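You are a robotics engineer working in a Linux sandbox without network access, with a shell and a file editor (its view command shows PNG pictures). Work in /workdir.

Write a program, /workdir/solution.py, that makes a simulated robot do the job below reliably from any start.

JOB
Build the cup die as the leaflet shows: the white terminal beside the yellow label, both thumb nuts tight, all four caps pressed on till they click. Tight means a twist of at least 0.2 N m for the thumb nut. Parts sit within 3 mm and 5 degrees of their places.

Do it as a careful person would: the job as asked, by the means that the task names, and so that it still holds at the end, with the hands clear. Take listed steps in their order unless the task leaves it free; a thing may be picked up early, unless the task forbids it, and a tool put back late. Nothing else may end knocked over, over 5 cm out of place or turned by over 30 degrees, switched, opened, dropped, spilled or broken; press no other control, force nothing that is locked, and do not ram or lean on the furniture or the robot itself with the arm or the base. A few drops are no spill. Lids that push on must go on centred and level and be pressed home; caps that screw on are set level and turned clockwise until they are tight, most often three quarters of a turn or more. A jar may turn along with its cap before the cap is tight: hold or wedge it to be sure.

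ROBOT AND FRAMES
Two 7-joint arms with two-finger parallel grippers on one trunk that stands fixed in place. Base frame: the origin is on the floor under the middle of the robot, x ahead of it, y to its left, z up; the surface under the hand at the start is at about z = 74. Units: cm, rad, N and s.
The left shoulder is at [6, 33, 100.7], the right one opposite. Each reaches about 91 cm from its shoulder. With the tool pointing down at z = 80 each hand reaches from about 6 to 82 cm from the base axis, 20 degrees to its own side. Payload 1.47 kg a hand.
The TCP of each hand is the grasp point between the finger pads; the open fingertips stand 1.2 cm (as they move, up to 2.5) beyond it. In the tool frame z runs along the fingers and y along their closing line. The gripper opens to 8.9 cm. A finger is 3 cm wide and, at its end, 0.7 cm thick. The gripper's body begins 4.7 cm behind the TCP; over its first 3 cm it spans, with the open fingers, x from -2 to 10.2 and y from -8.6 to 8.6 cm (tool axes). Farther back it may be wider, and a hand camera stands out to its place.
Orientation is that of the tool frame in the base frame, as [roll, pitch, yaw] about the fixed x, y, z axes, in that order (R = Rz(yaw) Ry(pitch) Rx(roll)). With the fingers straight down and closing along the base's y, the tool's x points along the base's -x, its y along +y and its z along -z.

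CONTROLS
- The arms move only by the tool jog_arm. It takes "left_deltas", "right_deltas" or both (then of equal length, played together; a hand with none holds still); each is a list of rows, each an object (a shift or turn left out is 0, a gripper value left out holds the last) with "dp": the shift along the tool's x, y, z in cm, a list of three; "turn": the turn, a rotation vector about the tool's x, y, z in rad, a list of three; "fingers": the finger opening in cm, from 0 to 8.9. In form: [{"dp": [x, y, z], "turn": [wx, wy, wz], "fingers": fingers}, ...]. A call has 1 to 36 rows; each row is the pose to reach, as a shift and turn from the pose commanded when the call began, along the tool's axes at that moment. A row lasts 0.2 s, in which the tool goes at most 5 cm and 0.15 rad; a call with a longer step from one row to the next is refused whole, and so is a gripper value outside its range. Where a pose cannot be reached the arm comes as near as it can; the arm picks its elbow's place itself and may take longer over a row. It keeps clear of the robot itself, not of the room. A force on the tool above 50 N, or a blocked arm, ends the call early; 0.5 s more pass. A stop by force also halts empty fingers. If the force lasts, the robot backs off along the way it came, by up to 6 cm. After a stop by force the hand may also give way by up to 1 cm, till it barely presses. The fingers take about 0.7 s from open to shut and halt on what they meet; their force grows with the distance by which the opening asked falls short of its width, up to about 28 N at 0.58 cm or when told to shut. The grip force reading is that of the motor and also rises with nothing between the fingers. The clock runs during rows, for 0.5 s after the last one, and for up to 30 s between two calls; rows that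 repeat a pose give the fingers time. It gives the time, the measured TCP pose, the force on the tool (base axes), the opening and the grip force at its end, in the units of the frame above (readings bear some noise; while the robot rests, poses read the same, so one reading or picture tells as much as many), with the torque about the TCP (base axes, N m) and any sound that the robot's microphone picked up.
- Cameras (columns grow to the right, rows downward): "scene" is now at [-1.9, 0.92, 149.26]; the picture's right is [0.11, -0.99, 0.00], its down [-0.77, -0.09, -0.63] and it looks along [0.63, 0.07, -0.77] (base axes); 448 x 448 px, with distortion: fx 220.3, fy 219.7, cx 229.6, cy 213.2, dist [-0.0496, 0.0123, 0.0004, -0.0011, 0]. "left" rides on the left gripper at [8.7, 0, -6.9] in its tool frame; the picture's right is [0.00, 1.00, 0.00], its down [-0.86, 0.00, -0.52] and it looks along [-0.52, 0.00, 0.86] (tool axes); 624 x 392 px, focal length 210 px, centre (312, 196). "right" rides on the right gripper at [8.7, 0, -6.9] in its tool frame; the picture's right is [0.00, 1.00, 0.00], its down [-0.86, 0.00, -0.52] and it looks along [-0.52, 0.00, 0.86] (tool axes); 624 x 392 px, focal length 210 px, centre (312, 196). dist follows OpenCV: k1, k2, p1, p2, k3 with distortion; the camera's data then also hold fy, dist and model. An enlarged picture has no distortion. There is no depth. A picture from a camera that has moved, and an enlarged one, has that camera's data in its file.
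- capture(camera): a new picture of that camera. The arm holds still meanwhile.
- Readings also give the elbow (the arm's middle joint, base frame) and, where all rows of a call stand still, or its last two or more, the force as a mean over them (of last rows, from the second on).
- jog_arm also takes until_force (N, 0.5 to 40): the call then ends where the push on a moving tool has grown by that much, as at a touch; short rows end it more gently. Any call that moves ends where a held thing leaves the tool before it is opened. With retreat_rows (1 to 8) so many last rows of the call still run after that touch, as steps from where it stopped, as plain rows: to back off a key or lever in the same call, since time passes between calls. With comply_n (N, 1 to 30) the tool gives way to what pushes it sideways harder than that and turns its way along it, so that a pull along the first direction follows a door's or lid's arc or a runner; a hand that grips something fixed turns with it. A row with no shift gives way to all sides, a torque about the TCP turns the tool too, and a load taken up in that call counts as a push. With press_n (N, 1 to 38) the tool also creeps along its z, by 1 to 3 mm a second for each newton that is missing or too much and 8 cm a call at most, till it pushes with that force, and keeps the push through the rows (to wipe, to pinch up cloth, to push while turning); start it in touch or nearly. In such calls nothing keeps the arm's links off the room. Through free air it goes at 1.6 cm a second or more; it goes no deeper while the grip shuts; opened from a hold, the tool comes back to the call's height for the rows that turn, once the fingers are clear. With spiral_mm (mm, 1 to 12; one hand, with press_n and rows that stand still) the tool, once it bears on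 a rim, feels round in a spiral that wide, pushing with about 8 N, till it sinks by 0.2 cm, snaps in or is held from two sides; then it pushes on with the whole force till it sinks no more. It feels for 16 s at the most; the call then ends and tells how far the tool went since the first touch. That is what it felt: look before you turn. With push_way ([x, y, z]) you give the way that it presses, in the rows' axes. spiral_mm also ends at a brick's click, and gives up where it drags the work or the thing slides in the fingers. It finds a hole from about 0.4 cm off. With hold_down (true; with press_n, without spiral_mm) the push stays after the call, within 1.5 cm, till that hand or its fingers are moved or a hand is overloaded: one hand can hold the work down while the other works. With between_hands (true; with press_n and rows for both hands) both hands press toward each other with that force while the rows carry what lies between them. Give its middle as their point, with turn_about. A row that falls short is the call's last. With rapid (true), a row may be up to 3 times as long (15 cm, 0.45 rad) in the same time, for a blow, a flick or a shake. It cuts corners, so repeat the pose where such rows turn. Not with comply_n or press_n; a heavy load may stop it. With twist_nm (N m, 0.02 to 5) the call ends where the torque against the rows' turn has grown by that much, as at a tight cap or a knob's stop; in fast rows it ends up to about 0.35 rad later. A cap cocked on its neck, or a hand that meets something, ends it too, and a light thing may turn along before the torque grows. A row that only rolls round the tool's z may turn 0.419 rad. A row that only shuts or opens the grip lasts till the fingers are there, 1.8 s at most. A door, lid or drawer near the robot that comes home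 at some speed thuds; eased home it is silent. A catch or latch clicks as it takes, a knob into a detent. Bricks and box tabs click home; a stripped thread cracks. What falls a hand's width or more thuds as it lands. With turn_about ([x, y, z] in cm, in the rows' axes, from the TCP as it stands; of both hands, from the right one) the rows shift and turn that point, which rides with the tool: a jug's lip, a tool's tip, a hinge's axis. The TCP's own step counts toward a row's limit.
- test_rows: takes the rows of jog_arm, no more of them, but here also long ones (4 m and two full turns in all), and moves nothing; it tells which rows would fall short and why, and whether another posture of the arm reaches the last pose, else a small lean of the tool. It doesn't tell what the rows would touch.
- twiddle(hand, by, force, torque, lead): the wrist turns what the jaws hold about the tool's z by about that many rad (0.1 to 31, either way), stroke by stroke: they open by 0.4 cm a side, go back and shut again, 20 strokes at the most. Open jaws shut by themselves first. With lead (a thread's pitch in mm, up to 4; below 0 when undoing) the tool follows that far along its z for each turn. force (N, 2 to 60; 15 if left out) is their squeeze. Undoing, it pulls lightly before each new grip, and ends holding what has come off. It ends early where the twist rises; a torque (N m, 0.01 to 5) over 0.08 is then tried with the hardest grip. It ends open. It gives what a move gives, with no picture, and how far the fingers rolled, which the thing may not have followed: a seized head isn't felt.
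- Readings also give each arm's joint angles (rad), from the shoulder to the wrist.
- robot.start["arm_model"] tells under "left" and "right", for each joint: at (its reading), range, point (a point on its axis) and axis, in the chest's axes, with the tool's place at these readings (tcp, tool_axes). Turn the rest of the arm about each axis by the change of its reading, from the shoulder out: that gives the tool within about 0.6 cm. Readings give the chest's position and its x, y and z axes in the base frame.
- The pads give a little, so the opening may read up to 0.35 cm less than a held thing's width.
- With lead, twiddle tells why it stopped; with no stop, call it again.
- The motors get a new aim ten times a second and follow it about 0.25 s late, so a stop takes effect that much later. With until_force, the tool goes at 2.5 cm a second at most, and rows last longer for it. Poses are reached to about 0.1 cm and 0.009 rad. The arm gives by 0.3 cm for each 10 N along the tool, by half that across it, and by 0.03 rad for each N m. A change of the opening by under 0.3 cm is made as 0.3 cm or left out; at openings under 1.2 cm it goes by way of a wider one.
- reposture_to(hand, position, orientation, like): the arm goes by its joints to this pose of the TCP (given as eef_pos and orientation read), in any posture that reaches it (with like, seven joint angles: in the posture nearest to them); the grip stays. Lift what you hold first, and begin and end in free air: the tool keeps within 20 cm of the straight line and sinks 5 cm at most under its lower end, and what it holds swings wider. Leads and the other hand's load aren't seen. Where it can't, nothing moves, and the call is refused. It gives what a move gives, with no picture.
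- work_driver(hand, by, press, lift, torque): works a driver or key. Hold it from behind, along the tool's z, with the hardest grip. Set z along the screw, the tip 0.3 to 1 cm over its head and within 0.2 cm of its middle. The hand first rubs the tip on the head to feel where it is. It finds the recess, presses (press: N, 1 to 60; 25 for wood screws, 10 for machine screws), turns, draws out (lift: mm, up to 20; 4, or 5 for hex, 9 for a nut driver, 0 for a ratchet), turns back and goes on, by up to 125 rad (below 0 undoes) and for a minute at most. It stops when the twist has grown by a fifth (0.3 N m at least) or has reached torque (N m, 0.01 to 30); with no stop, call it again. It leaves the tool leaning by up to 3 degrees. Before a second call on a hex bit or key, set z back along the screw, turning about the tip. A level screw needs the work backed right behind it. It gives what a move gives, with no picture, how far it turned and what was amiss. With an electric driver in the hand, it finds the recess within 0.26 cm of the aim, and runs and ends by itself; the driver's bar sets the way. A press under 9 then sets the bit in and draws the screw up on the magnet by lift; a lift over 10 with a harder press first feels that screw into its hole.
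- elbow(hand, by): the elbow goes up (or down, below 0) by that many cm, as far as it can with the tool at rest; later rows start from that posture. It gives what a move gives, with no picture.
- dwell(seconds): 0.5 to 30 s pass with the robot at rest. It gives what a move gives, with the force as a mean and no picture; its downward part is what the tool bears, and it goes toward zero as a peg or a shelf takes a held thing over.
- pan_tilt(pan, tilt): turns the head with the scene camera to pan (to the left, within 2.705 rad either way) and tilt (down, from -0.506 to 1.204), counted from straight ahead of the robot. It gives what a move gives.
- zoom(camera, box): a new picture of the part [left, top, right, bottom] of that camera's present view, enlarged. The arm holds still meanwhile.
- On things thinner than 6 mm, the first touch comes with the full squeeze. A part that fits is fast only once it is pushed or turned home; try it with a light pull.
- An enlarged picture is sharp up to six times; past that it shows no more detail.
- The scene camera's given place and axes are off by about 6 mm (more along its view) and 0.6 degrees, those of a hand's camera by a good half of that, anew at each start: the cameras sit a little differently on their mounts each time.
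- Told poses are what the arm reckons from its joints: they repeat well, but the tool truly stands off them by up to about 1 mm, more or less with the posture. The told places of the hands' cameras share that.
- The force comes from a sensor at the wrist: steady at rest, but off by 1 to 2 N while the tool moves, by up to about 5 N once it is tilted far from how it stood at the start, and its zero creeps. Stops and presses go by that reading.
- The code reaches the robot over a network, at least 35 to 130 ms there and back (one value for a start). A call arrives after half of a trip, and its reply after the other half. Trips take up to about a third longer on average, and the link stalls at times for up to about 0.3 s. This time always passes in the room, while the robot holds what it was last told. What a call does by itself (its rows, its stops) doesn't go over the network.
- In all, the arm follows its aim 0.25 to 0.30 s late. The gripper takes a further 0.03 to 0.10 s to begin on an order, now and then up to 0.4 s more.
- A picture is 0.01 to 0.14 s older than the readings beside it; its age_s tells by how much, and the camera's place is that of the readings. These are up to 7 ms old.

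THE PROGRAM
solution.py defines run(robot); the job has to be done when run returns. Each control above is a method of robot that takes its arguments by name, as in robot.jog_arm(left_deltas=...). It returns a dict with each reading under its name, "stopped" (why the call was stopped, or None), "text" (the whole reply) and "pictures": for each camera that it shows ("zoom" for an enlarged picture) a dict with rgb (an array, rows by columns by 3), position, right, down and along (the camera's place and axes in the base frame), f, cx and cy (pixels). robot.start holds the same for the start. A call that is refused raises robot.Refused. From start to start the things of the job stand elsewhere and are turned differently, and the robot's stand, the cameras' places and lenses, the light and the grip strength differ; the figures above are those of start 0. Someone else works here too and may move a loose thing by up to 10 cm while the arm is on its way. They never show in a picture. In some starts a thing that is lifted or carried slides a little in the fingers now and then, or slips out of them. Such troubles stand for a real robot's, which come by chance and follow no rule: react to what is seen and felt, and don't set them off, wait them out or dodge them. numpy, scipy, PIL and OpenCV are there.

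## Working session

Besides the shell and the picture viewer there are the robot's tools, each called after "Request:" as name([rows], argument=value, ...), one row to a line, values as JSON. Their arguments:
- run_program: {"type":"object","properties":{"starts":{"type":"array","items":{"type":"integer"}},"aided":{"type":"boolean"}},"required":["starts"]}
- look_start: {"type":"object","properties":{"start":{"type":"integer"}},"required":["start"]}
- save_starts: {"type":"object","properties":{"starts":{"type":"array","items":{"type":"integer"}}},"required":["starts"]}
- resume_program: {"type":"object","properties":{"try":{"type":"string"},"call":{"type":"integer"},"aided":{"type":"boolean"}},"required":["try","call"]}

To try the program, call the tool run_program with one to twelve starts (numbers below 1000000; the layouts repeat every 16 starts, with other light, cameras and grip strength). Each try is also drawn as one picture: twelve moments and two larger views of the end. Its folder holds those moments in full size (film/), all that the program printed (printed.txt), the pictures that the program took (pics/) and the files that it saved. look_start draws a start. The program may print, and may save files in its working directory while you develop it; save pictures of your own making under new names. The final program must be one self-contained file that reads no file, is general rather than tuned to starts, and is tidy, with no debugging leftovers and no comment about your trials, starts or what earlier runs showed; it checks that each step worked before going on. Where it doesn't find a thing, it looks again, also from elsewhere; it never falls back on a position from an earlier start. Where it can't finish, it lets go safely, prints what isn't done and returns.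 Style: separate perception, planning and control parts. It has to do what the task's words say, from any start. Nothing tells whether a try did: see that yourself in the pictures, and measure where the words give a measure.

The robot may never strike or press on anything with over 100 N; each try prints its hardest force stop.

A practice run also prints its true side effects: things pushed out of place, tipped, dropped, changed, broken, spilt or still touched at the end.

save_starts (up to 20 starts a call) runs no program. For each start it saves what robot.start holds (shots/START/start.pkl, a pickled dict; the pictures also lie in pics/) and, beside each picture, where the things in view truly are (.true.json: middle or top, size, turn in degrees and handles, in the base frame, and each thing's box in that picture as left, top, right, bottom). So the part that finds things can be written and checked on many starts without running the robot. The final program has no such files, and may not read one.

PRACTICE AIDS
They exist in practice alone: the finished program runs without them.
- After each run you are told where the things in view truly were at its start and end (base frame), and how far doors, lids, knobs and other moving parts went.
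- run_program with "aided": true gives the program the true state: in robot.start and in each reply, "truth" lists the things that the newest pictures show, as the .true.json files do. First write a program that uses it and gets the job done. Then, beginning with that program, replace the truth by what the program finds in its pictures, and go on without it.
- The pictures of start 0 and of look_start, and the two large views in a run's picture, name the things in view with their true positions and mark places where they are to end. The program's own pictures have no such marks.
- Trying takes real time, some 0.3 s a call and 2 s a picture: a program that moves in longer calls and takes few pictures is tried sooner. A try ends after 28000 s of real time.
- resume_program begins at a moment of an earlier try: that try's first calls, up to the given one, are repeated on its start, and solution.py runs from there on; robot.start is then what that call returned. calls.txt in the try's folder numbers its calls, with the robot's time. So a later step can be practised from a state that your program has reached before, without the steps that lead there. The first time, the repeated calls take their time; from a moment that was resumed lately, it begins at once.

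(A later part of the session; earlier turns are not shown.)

```bash
cd /workdir && cat src/g_plan.py src/h_hand.py
```

```text
def probes(width, held=None, hold=None, pitch=0.7):
    """Points on the hand, and on a thing held at the pose `hold`, in the tool's frame."""
    points = gripper(round(width, 1), True).shape.skin(pitch)
    return points if held is None else np.r_[points, apply(hold, held.kind.shape.skin(pitch))]


def headroom(relief, tools, points, margin):
    """For each tool pose, the least height of the points over whatever lies within `margin` of them."""
    chunks = [apply(chunk, points) for chunk in np.array_split(tools, len(tools) // 200 + 1)]
    return np.concatenate([(chunk[..., 2] - relief.under(chunk, margin)).min(1) for chunk in chunks])


def hand_costs(arm, relief, tools, width, opening, rise):
    """What it costs to have the hand at each pose around a thing that wide, and `rise` above it."""
    shape, tools = tools.shape[:-2], tools.reshape(-1, 4, 4)
    shut = probes(width)
    points = np.r_[probes(opening), shut[shut[:, 2] > 0]]
    points = points[(points[:, 2] > -9) | (np.arange(len(points)) % 5 == 0)]
    costs, left = np.full(len(tools), np.inf), np.flatnonzero(tools[:, 2, 2] < -0.05)
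    left = left[norm(origin(tools[left]) - 20 * tools[left, :3, 2] - arm.shoulder) < 80]
    left = left[headroom(relief, tools[left], points[points[:, 2] > 0], 0.25) > 0.06]
    left = left[headroom(relief, tools[left], points, 0.25) > 0.06]
    if len(left):
        crowding = sum(0.5 * (headroom(relief, tools[left], points, margin) < 0.06) for margin in (0.5, 1.0, 1.75))
        crowding += 3 * np.maximum(1 - headroom(relief, tools[left], points[points[:, 2] < -3], 0.75), 0)
        lean = angle_between(tools[left, :3, 2], -Z)
        strain = np.maximum(arm.strain(tools[left], relief), arm.strain(raised(tools[left], rise)))
        costs[left] = crowding + 2 * lean + strain
    return costs.reshape(shape)


@lru_cache(maxsize=None)
def grasps(kind):
    """Tool poses in a thing's frame at which the fingers can hold it, and what each costs."""
    depth, tip = min(0.9, kind.width / 2 - 0.35), fingertip(kind.width)
    levels = np.array(kind.levels)
    if kind.round:
        level, tilt, offset = grid(range(len(levels)), np.array([-30, -15, -8, 0, 8, 15, 30]) * DEG, (0, -0.8, 0.8)).T
        tools = tool_pose(np.outer(levels[level.astype(int)] + depth, Z) + np.outer(offset, X), 0.0, tilt)
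        return tools @ pose((depth - tip) * Z), 0.2 * level + np.where(offset * tilt, np.inf, 2 * np.abs(offset))
    length = kind.shape.high[0]
    level, offset, end, tilt, roll = grid(range(len(levels)), np.linspace(-0.8, 0.8, 9) * length,
                                          around(1 if kind.reversible else 2), np.arange(-30, 46, 15) * DEG,
                                          np.arange(-10, 11, 5) * DEG).T
    tools = pose(np.outer(offset, X), np.outer(roll, X)) @ tool_pose((0, 0, 0), end, tilt)
    corners = apply(tools, grid((-1.5, 1.5), (-kind.width / 2, kind.width / 2), [tip])).reshape(-1, 2, 2, 3)
    lowest = np.take_along_axis(corners, corners[..., 2].argmin(1)[:, None, :, None], 1)[:, 0]
    tools = raised(tools, levels[level.astype(int)] - lowest[..., 2].max(1))
    tools = pose(np.outer(offset - (lowest[..., 0].mean(1) + corners[..., 0].mean((1, 2))) / 2, X)) @ tools
    costs = 0.2 * level + 0.45 * np.abs(offset) + 12 * np.abs(roll) + 1.5 * np.abs(tilt)
    if kind is HEATER:
        costs[offset > 2] = np.inf      # the terminal is in the way
    return tools, costs


@lru_cache(maxsize=None)
def turning_grasps(kind):
    """Grasps from any side of a round thing, each costed with the best way to set it down from there."""
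    length, tip = kind.shape.high[2], fingertip(kind.width)
    along, depth, tilt = grid(np.linspace(-0.5, length + 0.5, 10), (0.2, 0.45, 0.7, 1.1), around(36)).T
    tools = tool_pose(np.outer(along, Z), 0.0, tilt) @ pose(np.outer(depth - tip, Z))
    heights = np.arange(0.05, length, 0.1)
    across, _, down = np.moveaxis(apply(inverse(tools), np.outer(heights, Z)), -1, 0)
    inside = np.minimum(1.6 - np.abs(across), tip - down)       # how far the thing's axis lies within the pads
    excess = 2 * kind.shape.radii(heights) - kind.width
    bearing = 0.1 * np.sum((inside > 0.25) & (np.abs(excess) < 0.1), 1)
    usable = (bearing > 0.45) & ~np.any((inside > -0.6) & (excess > 0.1), 1) & (down.min(1) > -3.5)
    costs = 1 / bearing[usable] + 0.1 * np.abs(along[usable] - length / 2)
    return tools[usable], costs + releases(kind, inverse(tools[usable]))[1].min(0)


def releases(kind, holds):
    """Attitudes in which a held round thing can be let go on level ground, for all tilts of the hand, and their
    costs. Let go near enough to upright, it rights itself; on its side it needs one more grasp."""
    shape, tilts = kind.shape, np.arange(-65, 66, 5) * DEG
    tools = tool_pose((0, 0, 0), 0.0, tilts)
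    frames = tools[:, None] @ holds
    lowest = np.array([apply(each, shape.points[::3])[..., 2].min(-1) for each in frames])
    room = apply(tools, probes(kind.width + 0.8))[..., 2].min(1)[:, None] - lowest
    angle = np.arccos(np.clip(np.abs(frames[..., 2, 2]) if kind.two_faced else frames[..., 2, 2], -1, 1))
    tipping, askew = np.arctan2(shape.drums[0][2], shape.centre[2]), np.abs(angle - np.pi / 2)
    costs = np.select([angle < 0.55 * tipping, askew < 0.5], [2 * angle / tipping, 10 + 2 * askew], 20 - angle)
    drop = np.maximum(0.25 - room, 0)
    costs += np.abs(tilts)[:, None] + 2 * np.maximum(0.8 - room, 0) + np.where(drop < 0.7, 4 * drop, np.inf)
    frames[..., :3, 3] -= place(frames, shape.centre) * (1, 1, 0) + (lowest - drop)[..., None] * Z
    return frames, costs


def centred(hold, kind):
    """A thing's pose in the tool's frame once the fingers have squared it up and taken it to the middle."""
    if kind.round:
        turn = swing(hold[:3, 2], unit(hold[:3, 2] * (1, 0, 1)))
    else:
        turn = swing(hold[:3, 1], np.sign(hold[1, 1]) * Y)
    hold = moved(hold, fingertip(kind.width) * Z, np.r_[0, 0, 0, turn])
    return pose(-hold[1, 3] * Y) @ hold


@dataclass
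class Pick:
    cost: float
    thing: Thing
    hand: object
    tool: np.ndarray
    opening: float
    direct: bool        # whether the thing can go straight to its place from this grasp


DETOUR = 4     # what it costs to set a thing down and take it again


def plan_pick(hands, world, thing, seat, rise, without=()):
    """The best way to take a thing: so that it can go to its seat, or else to a better place for a new grasp."""
    kind, relief, plans = thing.kind, world.relief(thing, *without), []
    tumbled = kind.round and thing.pose[2, 2] < 0.7
    tools, costs = turning_grasps(kind) if tumbled else grasps(kind)
    picks = thing.pose @ symmetries(kind)[:, None] @ tools
    likely = (np.abs(picks[..., 2, 1]) < (0.3 if kind.round else 0.65)) & (picks[..., 2, 2] < -0.6) & np.isfinite(costs)
    central = (np.abs(origin(tools)[:, 0]) < 3.5) & (costs < 3) & (tools[:, 2, 2] < -kind.upright) & (not tumbled)
    repeats = sum(np.abs(picks - miss).sum((-2, -1)) < 2 for miss in world.misses)
    for hand in hands:
        put_costs = np.full(len(tools), np.inf)
        put_costs[central] = hand_costs(hand.arm, relief, seat @ symmetries(kind)[:, None] @ tools[central],
                                        kind.width, kind.width + 0.8, rise).min(0)
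        for spare, risk in ((1.4, 0), (0.7, 1.5)):
            total = np.full(likely.shape, np.inf)
            total[likely] = hand_costs(hand.arm, relief, picks[likely], kind.width, kind.width + spare, 5)
            total += risk + 2 * repeats + costs + np.minimum(put_costs, DETOUR)
            total += 0.3 if hand.parked else 0.03 * norm(turn_of(picks @ inverse(hand.tool)))
            best = np.unravel_index(total.argmin(), total.shape)
            plans.append(Pick(total[best], thing, hand, picks[best], kind.width + spare, put_costs[best[1]] < DETOUR))
    best = min(plans, key=lambda plan: plan.cost)
    return best if np.isfinite(best.cost) else None


def plan_clearing(hands, world, thing, seat):
    """If loose things keep the fingers from a part, a way to take the nearest of them; else None."""
    def gap(other):
        points = [apply(each.pose, each.kind.shape.skin(1.0)) for each in (thing, other)]
        return norm(points[0][:, None] - points[1]).min()

    near = sorted((other for other in world.others(thing) if other.loose and gap(other) < 4), key=gap)
    if near and plan_pick(hands, world, thing, seat, 0, near):
        for other in near:
            pick = plan_pick(hands, world, other, seat, 0)
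            if pick:
                return replace(pick, direct=False)
    return None


def plan_drag(world, thing):
    """The point on top of a thing by which to draw it, and the shift that brings it most into the open."""
    relief, skin = world.relief(thing), apply(thing.pose, thing.kind.shape.skin(0.5))
    near = skin[norm((skin - thing.centre)[:, :2]) < 0.5 + 0.5 * thing.kind.width]
    shifts = rotate(spin(Z, around(16)), 4 * X)
    swept = skin + np.linspace(0.2, 1, 5)[:, None, None, None] * shifts[:, None]
    bumps = np.mean(relief.under(swept, 0) > swept[..., 2] + 0.2, (0, 2))
    crowding = np.mean(relief.under(swept[-1], 2) > skin[:, 2].min() + 0.3, 1)
    remoteness = norm(thing.centre + shifts - world.base.centre * (1, 0, 1))
    return np.r_[thing.centre[:2], near[:, 2].max()], shifts[np.argmin(10 * bumps + crowding + 0.02 * remoteness)]


def plan_put(hand, world, goals, rise, extra=0.0):
    """Of the poses that the held thing may be brought to, the one that suits the hand best, and its cost."""
    kind, tools = hand.held.kind, goals @ inverse(hand.hold)
    relief = world.relief(hand.held)
    costs = np.minimum(*(hand_costs(hand.arm, relief, raised(tools, drop), kind.width, kind.width + 0.8, rise)
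                         + 3 * drop for drop in (0.0, 0.4)))
    costs += extra + 0.05 * norm(turn_of(tools @ inverse(hand.tool)))
    return (goals[costs.argmin()], costs.min()) if np.isfinite(costs).any() else (None, np.inf)


def plan_rest(hands, hand, world, seat):
    """A free place near the robot to set the held thing down, the right way up if that can be done."""
    kind, relief = hand.held.kind, world.relief(hand.held)
    spots = grid(np.arange(34, 70, 2.0), np.arange(-40, 41, 2.0), [0.0])
    spots[:, 2] = Relief(world.table, world.all(TRAY)).under(spots)
    spots = spots[(relief.under(spots) < spots[:, 2] + 0.1) & (norm((spots - hand.arm.shoulder)[:, :2]) < 64)]
    inserter = min((each.arm.shoulder for each in hands), key=lambda shoulder: norm(shoulder - origin(seat)))
    reach = (spots - inserter) * (1, 1, 0)
    costs = 0.03 * norm(spots - hand.held.centre) + 0.2 * np.maximum(np.abs(norm(reach) - 50) - 10, 0)
    costs += sum(relief.under(spots, kind.width / 2 + margin) > spots[:, 2] + 0.3 for margin in (2, 3, 5))
    costs += 0.2 * (relief.under(np.linspace(hand.held.centre, spots, 30), 2.0).max(0) - spots[:, 2])
    stances, stance_costs = releases(kind, hand.hold[None]) if kind.round else (pose()[None, None], np.zeros((1, 1)))
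    options = []
    for index in np.argsort(stance_costs[:, 0]):
        least = stance_costs[index, 0]
        if not np.isfinite(least) or any(cost < least + 2 for _, cost in options):
            break
        goals = pose(spots)[:, None] @ spin(Z, around(24)) @ stances[index, 0]
        sole = apply(goals, kind.shape.skin(1.5)[::3])
        ground = spots[:, 2, None, None]
        level = np.all((relief.under(sole, 1.0) < ground + 0.3) & (relief.under(sole, 0) > ground - 0.3), -1)
        lengthwise = np.abs(np.sum(goals[..., :3, 2] * unit(reach)[:, None], -1)) * (least > 10)
        extra = (least + costs[:, None] + 2 * lengthwise)[level]
        some = np.argsort(extra, kind="stable")[:1000]
        options.append(plan_put(hand, world, goals[level][some], 3, extra[some]))
    return min(options, key=lambda option: option[1], default=[None])[0]


def plan_hover(hand, step, goal):
    """Where the tool waits over a part's way in; a plate waits to one side, as it would hide the die."""
    sides = np.outer((0, 0) if step.kind.round else (8.5, -8.5), goal[:3, 1])
    tools = pose(sides + (step.depth + 2.2) * Z) @ goal @ inverse(hand.hold)
    return tools[np.argmin(hand.arm.strain(tools) + 0.1 * norm(origin(tools) - origin(hand.tool)))]


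def plan_reach(hands, relief, point, width, leans):
    """A hand, and a pose at which it has its fingertips, that far apart, at a point. It points straight down, or
    leans outward by one of the given angles."""
    plans = [(np.inf, None, None)]
    for hand in hands:
        outward = pose(point, np.outer(leans, unit(np.cross(point - hand.arm.shoulder, Z))))
        tools = (outward[:, None] @ tool_pose(fingertip(width) * Z, around(24))).reshape(-1, 4, 4)
        costs = hand_costs(hand.arm, relief, raised(tools, 0.3), width, width + 1.4 * (width > 0), 3)
        costs += 2 * hand.parked + 0.1 * norm(turn_of(tools @ inverse(hand.tool)))
        plans.append((costs.min(), hand, tools[costs.argmin()]))
    return min(plans, key=lambda plan: plan[0])[1:]


def plan_view(hand, world, point, distance, heading=np.pi, tilt=20 * DEG):
    """A tool pose from which the camera sees a point past the fingers, near the wished heading and tilt."""
    turns, tilts = grid(wrap(around(24)), np.arange(-15, 51, 5) * DEG).T
    tools = tool_pose((0, 0, 0), heading + turns, tilts)
    tools[:, :3, 3] = point - place(tools @ CAMERA_MOUNT, distance * unit(Z - 0.16 * Y))
    costs = np.abs(turns) + 2 * np.abs(tilts - tilt) + hand.arm.strain(tools)
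    costs[headroom(world.relief(), tools, probes(hand.width, pitch=1.5), 2.0) < 2] = np.inf
    return tools[costs.argmin()] if np.isfinite(costs.min()) else None


def glide(start, goal, shares, turn=None):
    """Poses between two tool poses; the heading changes by `turn`, else the short way."""
    (lean, heading), (last_lean, last_heading) = lean_and_heading(start), lean_and_heading(goal)
    turn = wrap(last_heading - heading) if turn is None else turn
    places = origin(start) + np.outer(shares, origin(goal) - origin(start))
    return pose(places, lean + np.outer(shares, last_lean - lean)) @ tool_pose((0, 0, 0), heading + shares * turn)


def paced(path, stride, turn=0.13):
    """Rows along a finely drawn path that start and end gently, at most `stride` and `turn` apart."""
    steps = inverse(path[:-1]) @ path[1:]
    clock = np.r_[0, np.cumsum(np.maximum(norm(origin(steps)) / stride, norm(turn_of(steps)) / turn) + 1e-9)]
    if clock[-1] < 1e-3:
        return path[-1:]
    speeds = np.ones(int(clock[-1]) + 2)
    speeds[[0, -1]] = 0.5
    marks = np.interp(np.cumsum(speeds) / speeds.sum() * clock[-1], clock, np.arange(len(path)))
    before = np.minimum(marks.astype(int), len(steps) - 1)
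    shares = (marks - before)[:, None]
    return path[before] @ pose(shares * origin(steps[before]), shares * turn_of(steps[before]))


def straight(start, goal, stride):
    return paced(glide(start, goal, np.linspace(0, 1, 12)), stride)


def jiggle(frame, size, kind):
    """Poses that rub a part to and fro through `frame`, in ever new directions, under a light push."""
    clock = np.arange(1, 21)
    fade = np.minimum(1, (clock[-1] - clock) / 2)
    way = np.c_[np.cos(clock / 6), np.sin(clock / 6), 0 * clock]
    shifts = (size * fade * np.sin(clock))[:, None] * way - 0.15 * Z
    twists = 0.5 * size / kind.shape.high[0] * fade * np.sin(clock / 1.45) * (not kind.round)
    return frame @ pose(shifts, np.outer(twists, Z))


def strides(paths, points):
    """How far the fastest of the tool's points goes over the table from each pose of the paths to the next."""
    return norm(np.diff(apply(paths, points)[..., :2], axis=1)).max(-1)


def lifted(paths, relief, points, clearance):
    """The paths at the least heights at which the tool's points clear everything, rising and sinking on a slope."""
    room = headroom(relief, paths.reshape(-1, 4, 4), points, 1.25).reshape(paths.shape[:2])
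    heights = origin(paths)[..., 2] + clearance - room
    heights[:, [0, -1]] = np.maximum(heights[:, [0, -1]], origin(paths)[:, [0, -1], 2])
    gone = np.cumsum(np.pad(strides(paths, points[::len(points) // 20]), ((0, 0), (1, 0))), 1)
    sloped = heights[:, None] - 1.2 * np.maximum(np.abs(gone[:, None] - gone[..., None]) - 1.5, 0)
    return raised(paths, sloped.max(-1) - origin(paths)[..., 2])


def hazard(paths, world, relief, load):
    """The length of each path, which counts for more where a load would fall far or on to other things."""
    points, ground = apply(paths, load), world.table + TRAY.shape.high[2]
    fall = np.maximum(points[..., 2].min(-1) - ground, 0)
    clutter = np.minimum(3 * np.mean(relief.under(points, 2.0) > ground + 0.3, -1), 1)
    lengths = np.hypot(strides(paths, load), np.diff(origin(paths)[..., 2]))
    return np.sum(lengths * (1 + 0.3 * fall + clutter * (2 + fall))[:, 1:], 1) + 2 * fall[:, 0] + 2 * fall[:, -1]


def plan_rise(hand, height):
    """Rows that swing the whole arm up about its shoulder, which a wrist at its limits doesn't hinder."""
    axis = unit(np.cross(origin(hand.tool) - hand.arm.shoulder, Z))
    path = moved(hand.tool, hand.arm.shoulder, np.outer(np.arange(0, 1.5, 0.03), np.r_[0, 0, 0, axis]))
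    return paced(path[:np.argmax(origin(path)[:, 2] > height) + 2], 3)


def plan_route(hand, world, goal, clearance, stride):
    """Rows that go straight up, along a curve as low as `clearance` allows, and straight down. A load goes
    round other things rather than over them."""
    relief, start, shares = world.relief(hand.held), hand.tool, np.linspace(0, 1, 46)
    wanted = hand.arm.sense * (hand.joints[6] - hand.arm.solve(goal)[0][0, 6])
    turn = wanted + wrap(lean_and_heading(goal)[1] - lean_and_heading(start)[1] - wanted)
    paths = np.array([glide(start, goal, np.clip((shares - max(late, 0)) / (1 - abs(late)), 0, 1), turn)
                      for late in (0, -0.6, 0.6)])
    paths[..., :3, 3] = origin(glide(start, goal, shares))
    inward = unit((hand.arm.shoulder - (origin(start) + origin(goal)) / 2) * (1, 1, 0))
    bends = np.multiply.outer([(0, 0), (8, 8), (19, 19)], inward)
    if hand.held:
        pulls = np.concatenate([[0 * X]] + [rotate(spin(Z, around(8)), size * X) for size in (10, 24)])
        bends = np.r_[bends, pulls[grid(range(len(pulls)), range(len(pulls)))]]
    bows = 3 * (shares * (1 - shares))[:, None] * (np.c_[1 - shares, shares] @ bends)
    paths = (pose(bows)[:, None] @ paths).reshape(-1, len(shares), 4, 4)
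    if hand.held:
        load = apply(hand.hold, hand.held.kind.shape.paint)
        stretch = norm(place(paths, -22 * Z) - hand.arm.shoulder)
        overreach = np.maximum(stretch.max(1) - np.maximum(stretch[:, [0, -1]].max(1), 70), 0)
        paths = paths[np.argsort(hazard(lifted(paths, relief, load, clearance), world, relief, load) + 50 * overreach)[:24]]
    paths = lifted(paths, relief, probes(hand.width, hand.held, hand.hold), clearance)
    costs = hazard(paths, world, relief, load) if hand.held else np.arange(len(paths))
    misses = np.sum(~hand.arm.solve(paths[:, ::3])[1].reshape(len(paths), -1), 1)
    path = paths[np.argmin(costs + 1000 * misses)]
    return np.concatenate([straight(start, path[0], 0.6 * stride), paced(path, stride), straight(path[-1], goal, 0.6 * stride)])
# ======================================================================================
# Control
# ======================================================================================


class Mishap(Exception):
    """Something went wrong that a new attempt may mend."""


class Hand:
    """One arm with its gripper and camera."""

    GIVE = 0.05     # cm by which the arm yields to an upward push of 1 N
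    SLANT = 0.35    # and the share of that by which it yields outward

    def __init__(self, robot, side):
        start = robot.start
        self.robot, self.side, self.reply = robot, side, start
        self.arm = Arm(start["arm_model"][side], pose_from_axes(start["chest position"], start["chest axes"]))
        self.lens = Lens()
        self.first_view = View(start["pictures"][side], self.lens, self.width)
        self.bias = np.zeros(3)         # from the told TCP to that which goes with the camera's told place
        self.tool = self.reckoned()     # the pose that was last commanded
        self.held = self.hold = None    # the thing in the fingers, and its pose in the tool's frame
        self.seen = None                # that pose as a picture tells it, distance and all
        self.clicked = False            # whether a click was heard since this was last reset
        self.parked = False

    def call(self, control, **arguments):
        try:
            return getattr(self.robot, control)(**arguments)
        except self.robot.Refused as refusal:
            raise Mishap(f"the robot refused a call ({refusal})") from refusal

    def read(self, name):
        return self.reply[f"{self.side}_{name}"]

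    @property
    def width(self):
        return float(np.clip(self.read("gripper_width"), 0, 8.9))

    @property
    def joints(self):
        return self.read("joint angles")

    @property
    def wrench(self):
        return np.r_[self.read("force"), self.read("moment")]

    @property
    def down(self):
        """The way down, in the tool's axes."""
        return (-self.tool[2, :3]).tolist()

    @property
    def loaded(self):
        """Whether the fingers still stand as far apart as the held thing is wide."""
        return self.held is not None and abs(self.width - self.held.kind.width + 0.1) < 0.35

    @property
    def twisted(self):
        """Whether the wrist has flipped over from the posture that the plans count on."""
        return np.any(np.abs(wrap(self.joints - self.arm.solve(self.tool)[0][0]))[4:6] > (1.9, 1.0))

    def reckoned(self):
        return pose(self.read("eef_pos") + self.bias, Rotation.from_euler("xyz", self.read("orientation")).as_rotvec())

    def resync(self):
        """Takes the pose at which the tool has stopped as the commanded one."""
        now = self.reckoned()
        self.tool = now if norm(turn_of(now @ inverse(self.tool))) > 0.015 else pose(origin(now), turn_of(self.tool))

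    def follow(self, path, fingers=None, **options):
        """Moves through the poses, one a row, and sets the fingers in the last rows; gives whether it got to the end."""
        chunks = np.array_split(path, (len(path) + 35) // 36)
        for chunk in chunks:
            steps = inverse(self.tool) @ chunk
            rows = [{"dp": shift.tolist(), "turn": turn.tolist()} for shift, turn in zip(origin(steps), turn_of(steps))]
            if fingers is not None and chunk is chunks[-1]:
                rows[-7:] = [dict(row, fingers=float(fingers)) for row in rows[-7:]]
            self.reply = self.call("jog_arm", **{f"{self.side}_deltas": rows}, **options)
            self.clicked |= any(sound in str(self.reply.get("heard")) for sound in ("snap", "click"))
            self.tool = chunk[-1]
            if self.reply["stopped"]:
                self.resync()
                return False
        return True

    def move(self, path, fingers=None):
        """Moves through free air and comes to rest."""
        goal, self.parked = path[-1], False
        for _ in range(2):
            if not self.follow(np.r_[path, [goal]], fingers):
                break
            miss = inverse(goal) @ self.reckoned()
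            if norm(origin(miss)) < 0.3 and norm(turn_of(miss)) < 0.03:
                return
            self.resync()
            path = straight(self.tool, goal, 1.5)
        raise Mishap(f"the {self.side} hand didn't get to its goal ({self.reply['stopped'] or 'it fell short'})")

    def shift(self, goal, stride=1.5):
        self.move(straight(self.tool, goal, stride))

    def feel(self, goal, force, stride=0.3):
        """Moves slowly toward a pose till the push has grown by `force`; gives how far short it stopped."""
        self.follow(straight(self.tool, goal, stride), until_force=force)
        self.resync()
        return float(norm(origin(goal) - origin(self.tool)))

    def grip(self, opening):
        self.follow(self.tool[None], opening)

    def push(self, force, travel):
        """Pushes straight down, keeping side forces off, till the push or the way is that great or something
        clicks; then takes the push off."""
        idle, start = self.wrench[:3], origin(self.reckoned())[2]
        slant = self.SLANT * unit((self.arm.shoulder - origin(self.tool)) * (1, 1, 0))
        for _ in range(16):
            load, left = self.wrench[:3] - idle, origin(self.reckoned())[2] - start + travel
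            if self.clicked or load[2] > force or left < 0.05:
                break
            down = np.clip(min((force + 1 - load[2]) * self.GIVE, left), 0.15, 0.45)
            shift = down * (slant * (load[2] > 2) - Z) + 0.03 * load * (1, 1, 0)
            if not self.follow(straight(self.tool, pose(shift) @ self.tool, 0.2)):
                break
        self.follow(straight(self.tool, pose(origin(self.reckoned()), turn_of(self.tool)), 0.5))

    def spiral(self, force, millimetres):
        """Feels round for a hole under the held thing, then pushes it in."""
        self.follow(np.repeat(self.tool[None], 10, 0), press_n=force, spiral_mm=millimetres, push_way=self.down)
        self.resync()

    def reposture(self, goal):
        """Goes by the joints to a pose in free air, with the elbow straight up."""
        angles = Rotation.from_matrix(goal[:3, :3]).as_euler("xyz")
        self.reply = self.call("reposture_to", hand=self.side, position=origin(goal).tolist(),
                               orientation=angles.tolist(), like=self.arm.solve(goal)[0][0].tolist())
        self.tool = goal
        self.resync()

    def twiddle(self, angle, **options):
        """Turns what is between the fingers; gives whether it withstood the torque asked for."""
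        self.reply = self.call("twiddle", hand=self.side, by=angle, **options)
        self.resync()
        return "torque asked" in str(self.reply["stopped"])

    def picture(self, point, span):
        """An enlarged picture, `span` cm wide around a point."""
        plain = self.first_view
        seen = place(inverse(self.tool @ CAMERA_MOUNT @ self.lens.error), point)
        scale = plain.focal / max(seen[2], 1)
        half = plain.size / 2 * np.clip(span * scale / plain.size[0], 1 / 6, 1)
        middle = np.clip(plain.middle + scale * seen[:2], half, plain.size - half)
        reply = self.call("zoom", camera=self.side, box=np.r_[middle - half, middle + half].tolist())
        view = View(reply["pictures"]["zoom"], self.lens, self.width)
        self.tool, self.bias = view.tool, origin(view.tool) - self.read("eef_pos")
        if self.held:
            self.held.pose = self.tool @ self.hold
        return view

    def picture_held(self):
        shape = self.held.kind.shape
        return self.picture(place(self.tool @ self.hold, shape.centre), 5 + 5 * shape.radius)

    def reset_lens(self, table):
        """Forgets the camera's calibration, and takes its colour cast from the grey table in front of the robot."""
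        view, self.lens.error = self.first_view, pose()
        pixels = view.project(grid(np.arange(26, 46), np.arange(-40, 41), [table]))[0]
        grey = np.median(view.rgb[view.lookup(pixels[view.holds(pixels)])], 0)
        self.lens.grey = grey / grey[1]
```

```bash
cd /workdir && cat src/i_job.py
```

```text
class Arms:
    """Both arms. One of them works at a time, while the other waits at its own side."""

    OPEN = 8.9

    def __init__(self, robot):
        self.world = World()
        self.hands = [Hand(robot, side) for side in ("left", "right")]

    def nearest_hand(self, point):
        """The hand that is over a point, else the one that gets there more easily."""
        def cost(hand):
            if not hand.parked and norm((origin(hand.tool) - point)[:2]) < 10:
                return 0
            return norm((hand.arm.shoulder - point)[:2]) + 10 * hand.parked

        return min(self.hands, key=cost)

    def park(self, hand):
        """Takes a hand up and out to its own side."""
        if hand.parked:
            return
        side, height = np.sign(hand.arm.shoulder[1]), self.world.table + 30
        if origin(hand.tool)[2] < height - 6 and hand.twisted:
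            hand.feel(raised(hand.tool, 10), 15, 0.5)
            hand.follow(plan_rise(hand, height - 4))
        elif origin(hand.tool)[2] < height - 6:
            heading = lean_and_heading(hand.tool)[1]
            reach = origin(hand.tool) - hand.arm.shoulder
            spot = hand.arm.shoulder + reach * min(1, 55 / norm(reach[:2]))
            hand.move(plan_route(hand, self.world, tool_pose((*spot[:2], height - 4), heading), 9, 4.5))
        goal = tool_pose((30, 52 * side, height), -140 * DEG * side)
        try:
            hand.reposture(goal)
        except Mishap:
            hand.move(plan_route(hand, self.world, goal, 9, 4.5))
            hand.reposture(goal)
        hand.parked = True

    def travel(self, hand, goal, fingers=None, low=False):
        """Takes a hand to a pose, with the other one out of its way. A load is carried low and slowly."""
        for other in sorted(self.hands, key=lambda other: other is hand):
            if other is not hand or hand.twisted:
                self.park(other)
        clearance, stride = (1.7, 2.2) if hand.held or (low and not hand.parked) else (9, 4.5)
        hand.move(plan_route(hand, self.world, goal, clearance, stride), fingers)

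    def look(self, hand, point, distance, span, heading=np.pi, tilt=20 * DEG):
        tool = plan_view(hand, self.world, point, distance, heading, tilt)
        if tool is None:
            raise Mishap("there is no place to look from")
        self.travel(hand, tool, None if hand.held else self.OPEN)
        return hand.picture(point, span)


class Scout(Arms):
    """Takes the cameras where they are needed, and keeps what is known of the table up to date."""

    # Looks that cover half of the table (x, |y|, tilt), and looks all round a place (turn, tilt, distance).
    TILES = [(27, 14, 15), (39, 14, 15), (58, 14, 20), (76, 14, 38), (76, 40, 38), (58, 40, 20), (36, 40, 15)]
    ROUND = [(-125, -5, 31), (-65, 30, 28), (0, 10, 32), (65, 35, 25), (125, -5, 31)]

    def __init__(self, robot):
        super().__init__(robot)
        self.sweeps = 0

    def tour(self, looks):
        """The pictures of as many of the looks as the hands can get to."""
        views = []
        for look in looks:
            try:
                views.append(self.look(*look))
            except Mishap as mishap:
                print(f"looking: {mishap}")
        if len(views) < len(looks) / 2:
            raise Mishap("the cameras can't be brought to see enough")
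        return views

    def sweep(self):
        """Pictures of the whole table, each time from another side."""
        heading, self.sweeps = np.pi + 0.7 * np.sin(2 * self.sweeps), self.sweeps + 1
        return self.tour([(hand, np.array([x, y * np.sign(hand.arm.shoulder[1]), self.world.table + 1]), 38, 42,
                           heading, tilt * DEG) for hand in self.hands for x, y, tilt in self.TILES])

    def look_round(self, hand, point, span):
        """Pictures of a place from all sides."""
        toward, side = np.arctan2(*(hand.arm.shoulder - point)[1::-1]), np.sign(hand.arm.shoulder[1])
        return self.tour([(hand, point, distance + 0.3 * (span - 38), span, toward + side * turn * DEG, tilt * DEG)
                          for turn, tilt, distance in self.ROUND])

    def calibrate_camera(self, hand):
        base = self.world.base
        views = self.look_round(hand, base.centre, 38)
        calibrate(hand.lens, base, views, 0.9)
        if calibrate(hand.lens, base, views, 0.15) < 0.6:
            raise Mishap("the pictures of the die base don't agree")

    def survey(self):
        """Finds the die base, calibrates both cameras on it, and finds the parts."""
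        self.world = world = World()
        for hand in self.hands:
            hand.reset_lens(world.table)
        views = self.sweep()
        for view in sorted(views, key=lambda view: norm(origin(view.frame)[:2] - (65, 0))):
            world.base = world.base or world.search(BASE, [view])
        if world.base is None:
            raise Mishap("the die base wasn't found")
        world.base.pose = pose(origin(world.base.pose), turn_of(world.base.pose)[2] * Z)
        for hand in reversed(self.hands):
            self.calibrate_camera(hand)
        if not world.search_furniture(views):
            raise Mishap("the tray or the leaflet wasn't found")
        for kind in world.missing():
            world.search(kind, views, tumbled=kind is SPRING)
        if world.missing():
            self.restock(self.sweep())

    def scrutinise(self, thing):
        """Looks closely at a part from all sides, to tell how it lies; gives whether it is there at all."""
        world, kind, middle = self.world, thing.kind, thing.centre
        views = self.look_round(self.nearest_hand(middle), middle, 8 + 3.5 * kind.shape.radius)
        world.things.remove(thing)
        found = world.search(kind, views, middle, tumbled=True, hints=[thing.pose], least=world.LIKELY)
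        if found:
            found.vetted = edge_share(kind.shape, found.pose[None], views, 0.07, world.screens(found))[0] > world.PROVEN
            if not found.vetted:
                world.things.remove(found)
        return bool(found and found.vetted)

    def restock(self, views, middle=None, step=None):
        """Looks for the parts that aren't accounted for, lying in any way; gives whether all of them are now."""
        world = self.world
        world.review(views)
        world.phantoms.clear()
        for kind in world.missing():
            hints = [world.seat(step)] if step and step.kind is kind else []
            for _ in range(3):
                thing = world.search(kind, views, middle, tumbled=True, hints=hints, least=world.LIKELY)
                if thing is None or self.scrutinise(thing):
                    break
                world.phantoms.append(thing)
        world.phantoms.clear()
        return not world.missing()

    def take_stock(self, point, step=None):
        """Brings what is known up to date: around a point, and all over the table if a part is still missing."""
        point = np.r_[np.clip(point[:2], *(World.AREA + [[12], [-6]])), self.world.table + 2]
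        if not self.restock(self.look_round(self.nearest_hand(point), point, 58), point, step):
            self.restock(self.sweep())

    def sight_held(self, hand, view, guess):
        seen = self.world.sight_held(hand.held, view, guess) if hand.loaded else None
        if seen is None:
            raise Mishap(f"the {hand.held.kind.name} isn't in the fingers as it was")
        return seen

    def check_hold(self, hand, view):
        """Follows how the held thing has slid in the fingers since the last picture; gives by how much."""
        seen = self.sight_held(hand, view, hand.seen)
        before, after = (apply(frame, hand.held.kind.shape.points) for frame in (hand.seen, seen))
        slide = norm(np.cross(after - before, unit(before - origin(CAMERA_MOUNT)))).max()
        if slide > 0.08:
            hand.hold, hand.seen = seen @ inverse(hand.seen) @ hand.hold, seen
            hand.held.pose = hand.tool @ hand.hold
        return slide

    def sight_part(self, step):
        """Looks for a step's part on the die, from where the hand is or else from the side; gives its pose or None."""
        world, shape = self.world, step.kind.shape
        middle, span = place(world.seat(step), shape.centre), 8 + 5 * shape.radius
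        hand = self.nearest_hand(middle)
        for turn in (0, 1, -1):
            if not turn and norm((origin(hand.tool) - middle)[:2]) < 3 + shape.radius:
                top = origin(world.seat(step))[2] + max(step.depth, shape.high[2])
                rise = top + 2 - place(hand.tool, fingertip(hand.width) * Z)[2]
                hand.shift(raised(hand.tool, max(rise, 0)))
                view = hand.picture(middle, span)
            else:
                view = self.look(hand, middle, 20 + shape.radius, span, np.pi + turn, 10 * DEG)
            world.sight_die([view], without=step.part)
            frame = world.sight_part(step, view)
            if frame is not None:
                return frame
        return None

    def inspect(self, step, slack):
        """Checks that a step's part is on the die, within `slack` of home; else takes note of where it is."""
        world, part = self.world, step.part
        frame = self.sight_part(step)
        gap = np.inf if frame is None else origin(frame)[2] - origin(world.seat(step))[2]
        if gap < slack:
            part.pose = raised(world.seat(step), gap * (gap > HOME))
            return frame
        step.part, part.loose = None, True
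        if frame is None:
            world.things.remove(part)
        else:
            part.pose = frame
        raise Mishap("it isn't home")


class Job(Scout):
    """The whole job: a survey, then the leaflet's steps one by one, each of them checked."""

    ATTEMPTS = 12

    def __init__(self, robot):
        super().__init__(robot)
        self.steps = leaflet()
        self.focus = None       # where a part was last handled

    # ---- taking parts ----

    def approach(self, pick):
        """Brings the open fingers just over a thing, looking at it on the way. Gives the pose at which they will
        grasp it, or None if it doesn't lie quite as it was thought to."""
        hand, thing = pick.hand, pick.thing
        kind, believed, grasp = thing.kind, thing.pose, inverse(thing.pose) @ pick.tool
        way = unit(Z - pick.tool[2, 1] * pick.tool[:3, 1])      # upward between the fingers
        top = np.max((apply(thing.pose, kind.shape.points) - place(pick.tool, fingertip(kind.width) * Z)) @ way)
        for height, opening in ((top + 4, self.OPEN), (top + 0.5, pick.opening)):
            above = pose(height * way) @ thing.pose @ grasp
            if opening == self.OPEN:
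                self.travel(hand, above, opening)
            else:
                hand.move(straight(hand.tool, above, 1.5), opening)
            view = hand.picture(thing.centre, 4 + 3.5 * kind.shape.radius)
            if self.world.refine(thing, [view]) < (0.5 if thing.vetted else 0.8):
                thing.pose = believed
                if not self.scrutinise(thing):
                    raise Mishap(f"the {kind.name} isn't where it was")
                return None
            if norm(thing.centre - place(believed, kind.shape.centre)) > 0.7:
                return None
        hand.shift(pose((top + 0.4) * way) @ thing.pose @ grasp)
        return thing.pose @ grasp

    def choose(self, step):
        """The plan for taking a part for this step, or else for taking a thing that lies in its way."""
        kind, world, seat = step.kind, self.world, self.world.seat(step)
        if not world.loose(kind):
            raise Mishap(f"no {kind.name} was found")
        thing = min(world.loose(kind), key=lambda thing: norm(thing.centre - origin(seat)))
        pick = plan_pick(self.hands, world, thing, seat, step.depth + 2.5) or plan_clearing(self.hands, world, thing, seat)
        self.focus = thing.centre
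        if pick is None or len(world.misses) > 3:
            world.misses.clear()
            self.drag(thing)
            raise Mishap(f"the {kind.name} lay where it couldn't be grasped")
        return pick

    def take(self, pick):
        """Takes hold of a thing; gives False if a new plan is needed for that."""
        hand, thing, kind, world = pick.hand, pick.thing, pick.thing.kind, self.world
        world.misses.append(pick.tool)
        tool = self.approach(pick)
        if tool is None:
            world.misses.pop()
            return False
        if hand.feel(tool, 5, 0.5) > 0.4:
            raise Mishap(f"the fingers met something on their way down to the {kind.name}")
        hand.grip(0)
        hand.held, hand.hold = thing, centred(inverse(hand.tool) @ thing.pose, kind)
        if not hand.loaded:
            hand.held = None
            hand.grip(min(max(hand.width, kind.width) + 1.4, self.OPEN))
            raise Mishap(f"the fingers didn't close on the {kind.name}")
        view = hand.picture_held()
        hand.hold = inverse(hand.tool) @ fit(thing, [view], UNMOVED, world.screens(thing), hand.tool[:3, :3])
        hand.seen = self.sight_held(hand, view, hand.hold)
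        world.misses.clear()
        return True

    def reach(self, thing, point, width, height, leans=(0,)):
        """Brings a hand that high over a point of a thing; gives the hand and its pose with the fingertips there."""
        hand, tool = plan_reach(self.hands, self.world.relief(thing), point, width, leans)
        if hand is None:
            raise Mishap(f"the {thing.kind.name} is out of reach")
        room = headroom(self.world.relief(), hand.tool[None], probes(0), 0.5)[0]
        if room < 1:
            hand.shift(raised(hand.tool, 1 - room))
        hand.grip(width and width + 1.2)
        self.travel(hand, raised(tool, height), low=not thing.loose)
        return hand, tool

    def drag(self, thing):
        """Draws a part into the open, with the shut fingertips on top of it. It has to be looked for afterwards."""
        top, shift = plan_drag(self.world, thing)
        point, self.focus = top + 0.04 * thing.kind.width * shift - 0.3 * Z, thing.centre + shift / 2
        try:
            hand, tool = self.reach(thing, point, 0, 2.5, np.array([0, 15, 30]) * DEG)
        finally:
            self.world.things.remove(thing)
        hand.feel(tool, 3)
        hand.follow(straight(hand.tool, pose(shift) @ hand.tool, 0.3), press_n=5 if thing.kind.round else 12,
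                    push_way=hand.down)
        hand.resync()

    def let_go(self, hand):
        thing = hand.held
        thing.pose, thing.vetted, hand.held = hand.tool @ hand.hold, False, None
        self.focus = thing.centre
        hand.grip(thing.kind.width + 0.8)

    def set_down(self, hand, step):
        """Sets the held part down on a free place, from which it can be taken anew."""
        thing, goal = hand.held, plan_rest(self.hands, hand, self.world, self.world.seat(step))
        if goal is None:
            raise Mishap("there is no place to set the part down")
        self.travel(hand, raised(goal @ inverse(hand.hold), 2))
        room = headroom(self.world.relief(thing), hand.tool[None], probes(hand.width), 0.25)[0]
        hand.feel(raised(hand.tool, -min(room - 0.15, 3.5)), 4)
        if not hand.loaded:
            raise Mishap(f"the {thing.kind.name} has slipped")
        self.let_go(hand)
        thing.pose = self.world.settled(thing)
        thing.face_up()

    def fetch(self, step):
        """Gets a part into a hand, held so that it can go straight to its place."""
        for _ in range(6):
            pick = self.choose(step)
            if self.take(pick):
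                if pick.direct:
                    return pick.hand
                self.set_down(pick.hand, step)
        raise Mishap(f"no good hold on the {step.kind.name}")

    # ---- putting parts in ----

    def line_up(self, hand, step):
        """Brings the held part just over its way in; gives the pose at which it will be home."""
        kind, world = step.kind, self.world
        for _ in range(3):
            goal, _ = plan_put(hand, world, world.seat(step) @ symmetries(kind), step.depth + 2.5)
            if goal is None:
                break
            turn = inverse(world.seat(step)) @ goal
            self.travel(hand, plan_hover(hand, step, goal))
            middle = place(hand.tool @ hand.hold, kind.shape.centre)
            view = hand.picture((middle + origin(goal) + step.depth * Z) / 2, 9 + 5 * kind.shape.radius)
            if self.check_hold(hand, view) > 0.6:
                continue
            if not world.sight_die([view]):
                raise Mishap("the die isn't where it was")
            goal = world.sight_seat(step, view) @ turn
            for _ in range(3):
                hand.shift(goal @ pose((step.depth + 0.4) * Z) @ inverse(hand.hold))
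                if self.check_hold(hand, hand.picture_held()) < 0.15:
                    return goal
        raise Mishap(f"the {kind.name} can't be lined up")

    def lower(self, hand, step, goal):
        """Lowers the part by feel, jiggling it past whatever it catches on; gives how far short it ends."""
        kind, idle, gap, stalls = step.kind, hand.wrench, np.inf, 0
        for _ in range(10):
            hand.feel(goal @ pose((step.rest - 0.35) * Z) @ inverse(hand.hold), 3, 0.2 if kind.round else 0.12)
            if not hand.loaded:
                raise Mishap(f"the {kind.name} has slipped")
            before, gap = gap, place(inverse(goal) @ hand.tool, origin(hand.hold))[2]
            print("gap %.2f" % gap, hand.wrench - idle)
            stalls = stalls + 1 if gap > before - 0.1 else 0
            engaged = kind.round and gap < step.depth - 0.35
            if gap < step.rest + 0.18 or stalls > 2:
                break
            if engaged and step.fit == "tight":
                hand.push(12, gap)
                break
            goal = moved(goal, origin(hand.tool), np.clip((hand.wrench - idle) * (0.05, 0.05, 0, 0, 0, 0.03), -0.1, 0.1))
            if stalls and engaged:
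                hand.push(4 + 6 * stalls, gap - step.rest)
            elif stalls < 2:
                hand.follow(jiggle(goal @ pose(gap * Z), 0.12 * (stalls + 1), kind) @ inverse(hand.hold))
            else:
                hand.spiral(10, 4)
        return gap

    def insert(self, hand, step):
        goal = self.line_up(hand, step)
        hand.clicked = False
        if self.lower(hand, step, goal) > step.slack:
            raise Mishap(f"the {step.kind.name} doesn't go in")
        step.part, step.clicked = hand.held, hand.clicked
        self.let_go(hand)

    def tighten(self, step, frame):
        """Screws a nut down till it has withstood the full twist twice running."""
        kind = step.kind
        hand, tool = self.reach(step.part, place(frame, kind.levels[0] * Z), kind.width, 1.8)
        if hand.feel(tool, 5) > 0.4:
            raise Mishap("the fingers met something on their way down to the nut")
        firm = []
        for _ in range(7):
            firm.append(hand.twiddle(6.3, torque=0.3) if any(firm) else hand.twiddle(15.7, lead=10 * PITCH, torque=0.3))
            if firm[-2:] == [True, True]:
                return
        nut, nut.loose, step.part = step.part, True, None
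        self.scrutinise(nut)
        raise Mishap("it doesn't get tight")

    def press(self, step, frame):
        """Presses a part home with the shut fingertips: a cap till it clicks, a plug till it is down."""
        top = np.r_[origin(frame)[:2], origin(self.world.seat(step))[2] + step.kind.shape.high[2]]
        hand, tool = self.reach(step.part, top, 0, step.depth + 0.5)
        hand.clicked = False
        for force in (28, 46):
            hand.push(force, hand.feel(raised(tool, -0.5), 3, 0.2))
            gap = origin(hand.reckoned())[2] - origin(tool)[2]
            print("pressed", gap, hand.clicked)
            if hand.clicked or (step.fit == "tight" and gap < 0.15):
                step.clicked = hand.clicked
                return
        if step.fit == "snapped":
            raise Mishap("it didn't click")

    # ---- the job as a whole ----

    def unload(self, step):
        """After a mishap the hand comes up, and what it still holds is set down."""
        for hand in self.hands:
            if not hand.parked:
                hand.resync()
                hand.feel(raised(hand.tool, 1), 15, 0.5)
            if hand.loaded:
                self.set_down(hand, step)
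            elif hand.held:
                part, hand.held = hand.held, None
                part.pose = hand.tool @ hand.hold
                self.focus = part.centre
                if norm(origin(inverse(self.world.seat(step)) @ part.pose)[:2]) < 1:
                    step.part, part.loose = part, False
                else:
                    self.world.things.remove(part)

    def recover(self, step):
        self.unload(step)
        self.take_stock(self.focus, step)

    def do(self, step):
        self.focus = origin(self.world.seat(step))
        step.part = step.part or self.world.seated(step)
        if step.part is None:
            self.insert(self.fetch(step), step)
        step.part.loose = False
        frame = self.inspect(step, step.slack)
        if step.fit != "sliding" and not step.clicked:
            (self.tighten if step.fit == "screwed" else self.press)(step, frame)
            self.inspect(step, HOME)
        step.done = True

    def persist(self, name, action, remedy=None):
        """Tries an action again and again; gives whether it worked in the end."""
        for attempt in range(self.ATTEMPTS):
            try:
                if attempt and remedy:
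                    remedy()
                action()
                return True
            except Mishap as mishap:
                print(f"{name}: {mishap}")
        return False

    def clear(self):
        """Puts down whatever is still held, and takes both hands away."""
        for hand in self.hands:
            if hand.loaded:
                hand.feel(raised(hand.tool, self.world.table - origin(hand.tool)[2]), 4, 0.5)
                self.let_go(hand)
            hand.held = None
            self.park(hand)

    def build(self):
        if self.persist("survey", self.survey):
            for step in self.steps:
                if not self.persist(step.name, lambda: self.do(step), lambda: self.recover(step)):
                    self.persist("letting go", lambda: self.unload(step))
                    break
        self.persist("clearing", self.clear)
        missing = [step.name for step in self.steps if not step.done]
        print("Not done: " + ", ".join(missing) if missing else "The cup die is built.")


def run(robot):
    Job(robot).build()
```

```bash
cd /workdir && ls runs | tail -12 && cat seg.sh lg.sh off.py t3.py t17.py; for r in runs/026*; do echo $r; grep -h MISHAP $r/log.txt | cut -c1-150; done
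```

```text
024_start26
024_start27
024_start28
025_start28
026_start49
026_start51
026_start54
026_start58
026_start59
026_start60
026_start61
026_start63
#!/bin/bash
# seg.sh RUN from to : log lines between call numbers
awk -v a=$2 -v b=$3 '/^[0-9]+ [LR]/{n=$1} n>=a && n<=b' $(ls -d /workdir/runs/$1*|head -1)/log.txt | grep -v "tool off" | cut -c1-${4:-190}
#!/bin/bash
# lg.sh RUN [from-line] : brief log (no plain moves)
f=$(ls -d /workdir/runs/$1*|head -1)/log.txt
grep -v '^ *File\|^    \|^Traceback\|tool off' $f | grep -vE '^[0-9]+ [LR] ([0-9]+r|repostu)( f[1-9][0-9.]*)? p\[[^|]*w[0-9.]+$' | cut -c1-${3:-300} | tail -n +${2:-1}
# offline: from off import *  (src + hooks, log to stdout)
import glob,os,sys
os.environ["OMP_NUM_THREADS"]="1"
for f in sorted(glob.glob('/workdir/src/*.py')): exec(compile(open(f).read(),f,'exec'))
KEEP=False; CHAOS=0
exec(open('/workdir/hooks.py').read().replace("open('log.txt','a',buffering=1)","sys.stdout").replace("def print(*a): log('PRINT',*a)",""))
from mont import mont
def R(n): return glob.glob('/workdir/runs/%03d_*'%n if isinstance(n,int) else '/workdir/runs/'+n+'*')[0].rstrip('/') if not str(n).endswith('/') else '/workdir/runs/'+n
import off; from off import *
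def load(run,ns):
    ds=[restore(R(run)+'/o/%03d.pkl'%n) for n in ns]; return mend(ds[-1]['job']),[d['view'] for d in ds]
def test(run,ns,kind,mid,seat=None,drop=4):
    job,views=load(run,ns); W=job.world; mid=np.r_[mid,76]
    W.things=[t for t in W.things if not(t.kind is kind and t.loose and norm((t.centre-mid)[:2])<drop)]
    hints=[W.seat(job.steps[seat])] if seat is not None else []
    t=W.search(kind,views,mid,tumbled=True,hints=hints)
    if t: print(run,t.centre,t.pose[:3,2],edge_share(kind.shape,t.pose[None],views,.07,W.screens(t)),looks_right(kind,t.pose[None],views))
    return [draw(v,[t] if t else [],W.screens()) for v in (views*4)[:4]]
if __name__=='__main__':
    ims=test('023_start24',[387,389,391,393,395],PUNCH,(58,0),8)+test('023_start27',[343,345],PLUG,(40,-13))+test('023_start27',[333,335,337,339,341],PLUG,(41,-12))
    ims+=test('020_start1/',[435,437,439],PUNCH_PLATE,(55,-5),15,30)+test('020_start6',[77,79,81],HEATER,(55,15),1,30)
    cv2.imwrite('v/m.jpg',cv2.resize(np.vstack([np.hstack(ims[i:i+4]) for i in range(0,len(ims),4)]),None,fx=.6,fy=.6,interpolation=cv2.INTER_AREA))
from t16 import *
for run in ('024_start28','024_start24','020_start1'):
    job=restore(sorted(glob.glob(R(run+'/')+'/ck/*.pkl'),key=lambda f:int(os.path.basename(f)[:-4]))[0]); W=job.world; W.misses=[]
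    for step in leaflet():
        if step.kind is PUNCH_PLATE: break
        if W.loose(step.kind): t=min(W.loose(step.kind),key=lambda t:norm(t.centre-origin(W.seat(step)))); t.pose=W.seat(step); t.loose=False
    t=W.loose(PUNCH_PLATE)[0]; tools,costs=grasps(PUNCH_PLATE); picks=(t.pose@symmetries(PUNCH_PLATE)[:,None]@tools).reshape(-1,4,4); costs=np.r_[costs,costs]
    print(run,t.centre,[ (x.kind.name,x.centre.round(0)) for x in W.things if x.centre[0]>72])
    for h in job.hands:
        j,ok,pl=h.arm.solve(picks); j2,ok2,_=h.arm.solve(raised(picks,5)); st=h.arm.strain(picks); hc=hand_costs(h.arm,W.relief(t),picks,4.2,5.6,5)
        print(h.side,ok.sum(),(ok&ok2).sum(),np.isfinite(st).sum(),np.isfinite(hc).sum())
        for i in np.flatnonzero(ok&ok2)[np.argsort(costs[ok&ok2])][:6]: print('   ',lh(picks[i]),j[i],'%.1f %.1f %.1f'%(costs[i],st[i],hc[i]))
    h=job.hands[0 if t.centre[1]>0 else 1]; j,ok,pl=h.arm.solve(picks); rel=W.relief(t); L=W.all(LEAFLET)[0]
    print('leaflet',apply(L.pose,[LEAFLET.shape.low,LEAFLET.shape.high]),'holders',[x.centre for x in W.all(HOLDER)])
    for i in np.flatnonzero(ok)[np.argsort(costs[ok])][:8]:
        P=probes(5.6); Q=apply(picks[i],P); room=Q[:,2]-rel.under(Q,.25); k=room.argmin(); print('  >',lh(picks[i]),'%.2f'%room[k],P[k],Q[k],'wrist',pl[i,5],rel.under(pl[i,5],5))
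runs/026_start49
=== MISHAP right draw ring: the right hand didn't get to its goal (stopped in row 11 (right hand): the held thing left the tool; the commanded pose is
=== MISHAP left guide pillar: the right hand didn't get to its goal (stopped in row 24 (right hand): the held thing left the tool; the commanded pose 
=== MISHAP left guide pillar: the guide pillar doesn't go in (checkpoint 448, real 2940s)
=== MISHAP right pillar cap: the right hand didn't get to its goal (stopped in row 9 (right hand): the held thing left the tool; the commanded pose is
=== MISHAP right pillar cap: the die isn't where it was (checkpoint 647, real 3723s)
=== MISHAP right pillar cap: the die isn't where it was (checkpoint 671, real 3807s)
=== MISHAP right pillar cap: the die isn't where it was (checkpoint 695, real 3888s)
=== MISHAP right pillar cap: the die isn't where it was (checkpoint 719, real 3969s)
=== MISHAP right pillar cap: the die isn't where it was (checkpoint 743, real 4055s)
=== MISHAP right pillar cap: the die isn't where it was (checkpoint 767, real 4142s)
=== MISHAP right pillar cap: the right hand didn't get to its goal (stopped in row 11 (right hand): the held thing left the tool; the commanded pose i
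runs/026_start51
=== MISHAP cavity block: the left hand didn't get to its goal (stopped in row 12 (left hand): the held thing left the tool; the commanded pose is now 
=== MISHAP cavity block: the left hand didn't get to its goal (stopped in row 6 (left hand): the held thing left the tool; the commanded pose is now t
=== MISHAP cavity block: the left hand didn't get to its goal (stopped in row 8 (left hand): the held thing left the tool; the commanded pose is now t
=== MISHAP right thumb nut: the right hand didn't get to its goal (stopped in row 21 (right hand): the held thing left the tool; the commanded pose is
=== MISHAP left rubber spring: the rubber spring doesn't go in (checkpoint 506, real 2661s)
runs/026_start54
runs/026_start58
=== MISHAP left ejector plug: the ejector plug isn't where it was (checkpoint 109, real 532s)
=== MISHAP right ejector plug: the ejector plug lay where it couldn't be grasped (checkpoint 192, real 942s)
runs/026_start59
=== MISHAP left ejector plug: the left hand didn't get to its goal (stopped in row 9 (left hand): the held thing left the tool; the commanded pose is 
=== MISHAP left ejector plug: the right hand didn't get to its goal (stopped in row 9 (right hand): the held thing left the tool; the commanded pose i
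=== MISHAP right punch cap: it isn't home (checkpoint 588, real 3071s)
runs/026_start60
=== MISHAP cavity block: the left hand didn't get to its goal (stopped in row 8 (left hand): the held thing left the tool; the commanded pose is now t
=== MISHAP left punch cap: the right hand didn't get to its goal (stopped in row 13 (right hand): the held thing left the tool; the commanded pose is 
=== MISHAP right punch cap: the right hand didn't get to its goal (stopped in row 21 (right hand): the held thing left the tool; the commanded pose is
=== MISHAP right punch cap: the right hand didn't get to its goal (stopped in row 18 (right hand): the held thing left the tool; the commanded pose is
runs/026_start61
=== MISHAP left pillar cap: the die isn't where it was (checkpoint 412, real 2371s)
=== MISHAP right punch cap: it isn't home (checkpoint 538, real 2839s)
runs/026_start63
=== MISHAP left guide pillar: the guide pillar doesn't go in (checkpoint 337, real 2166s)
```

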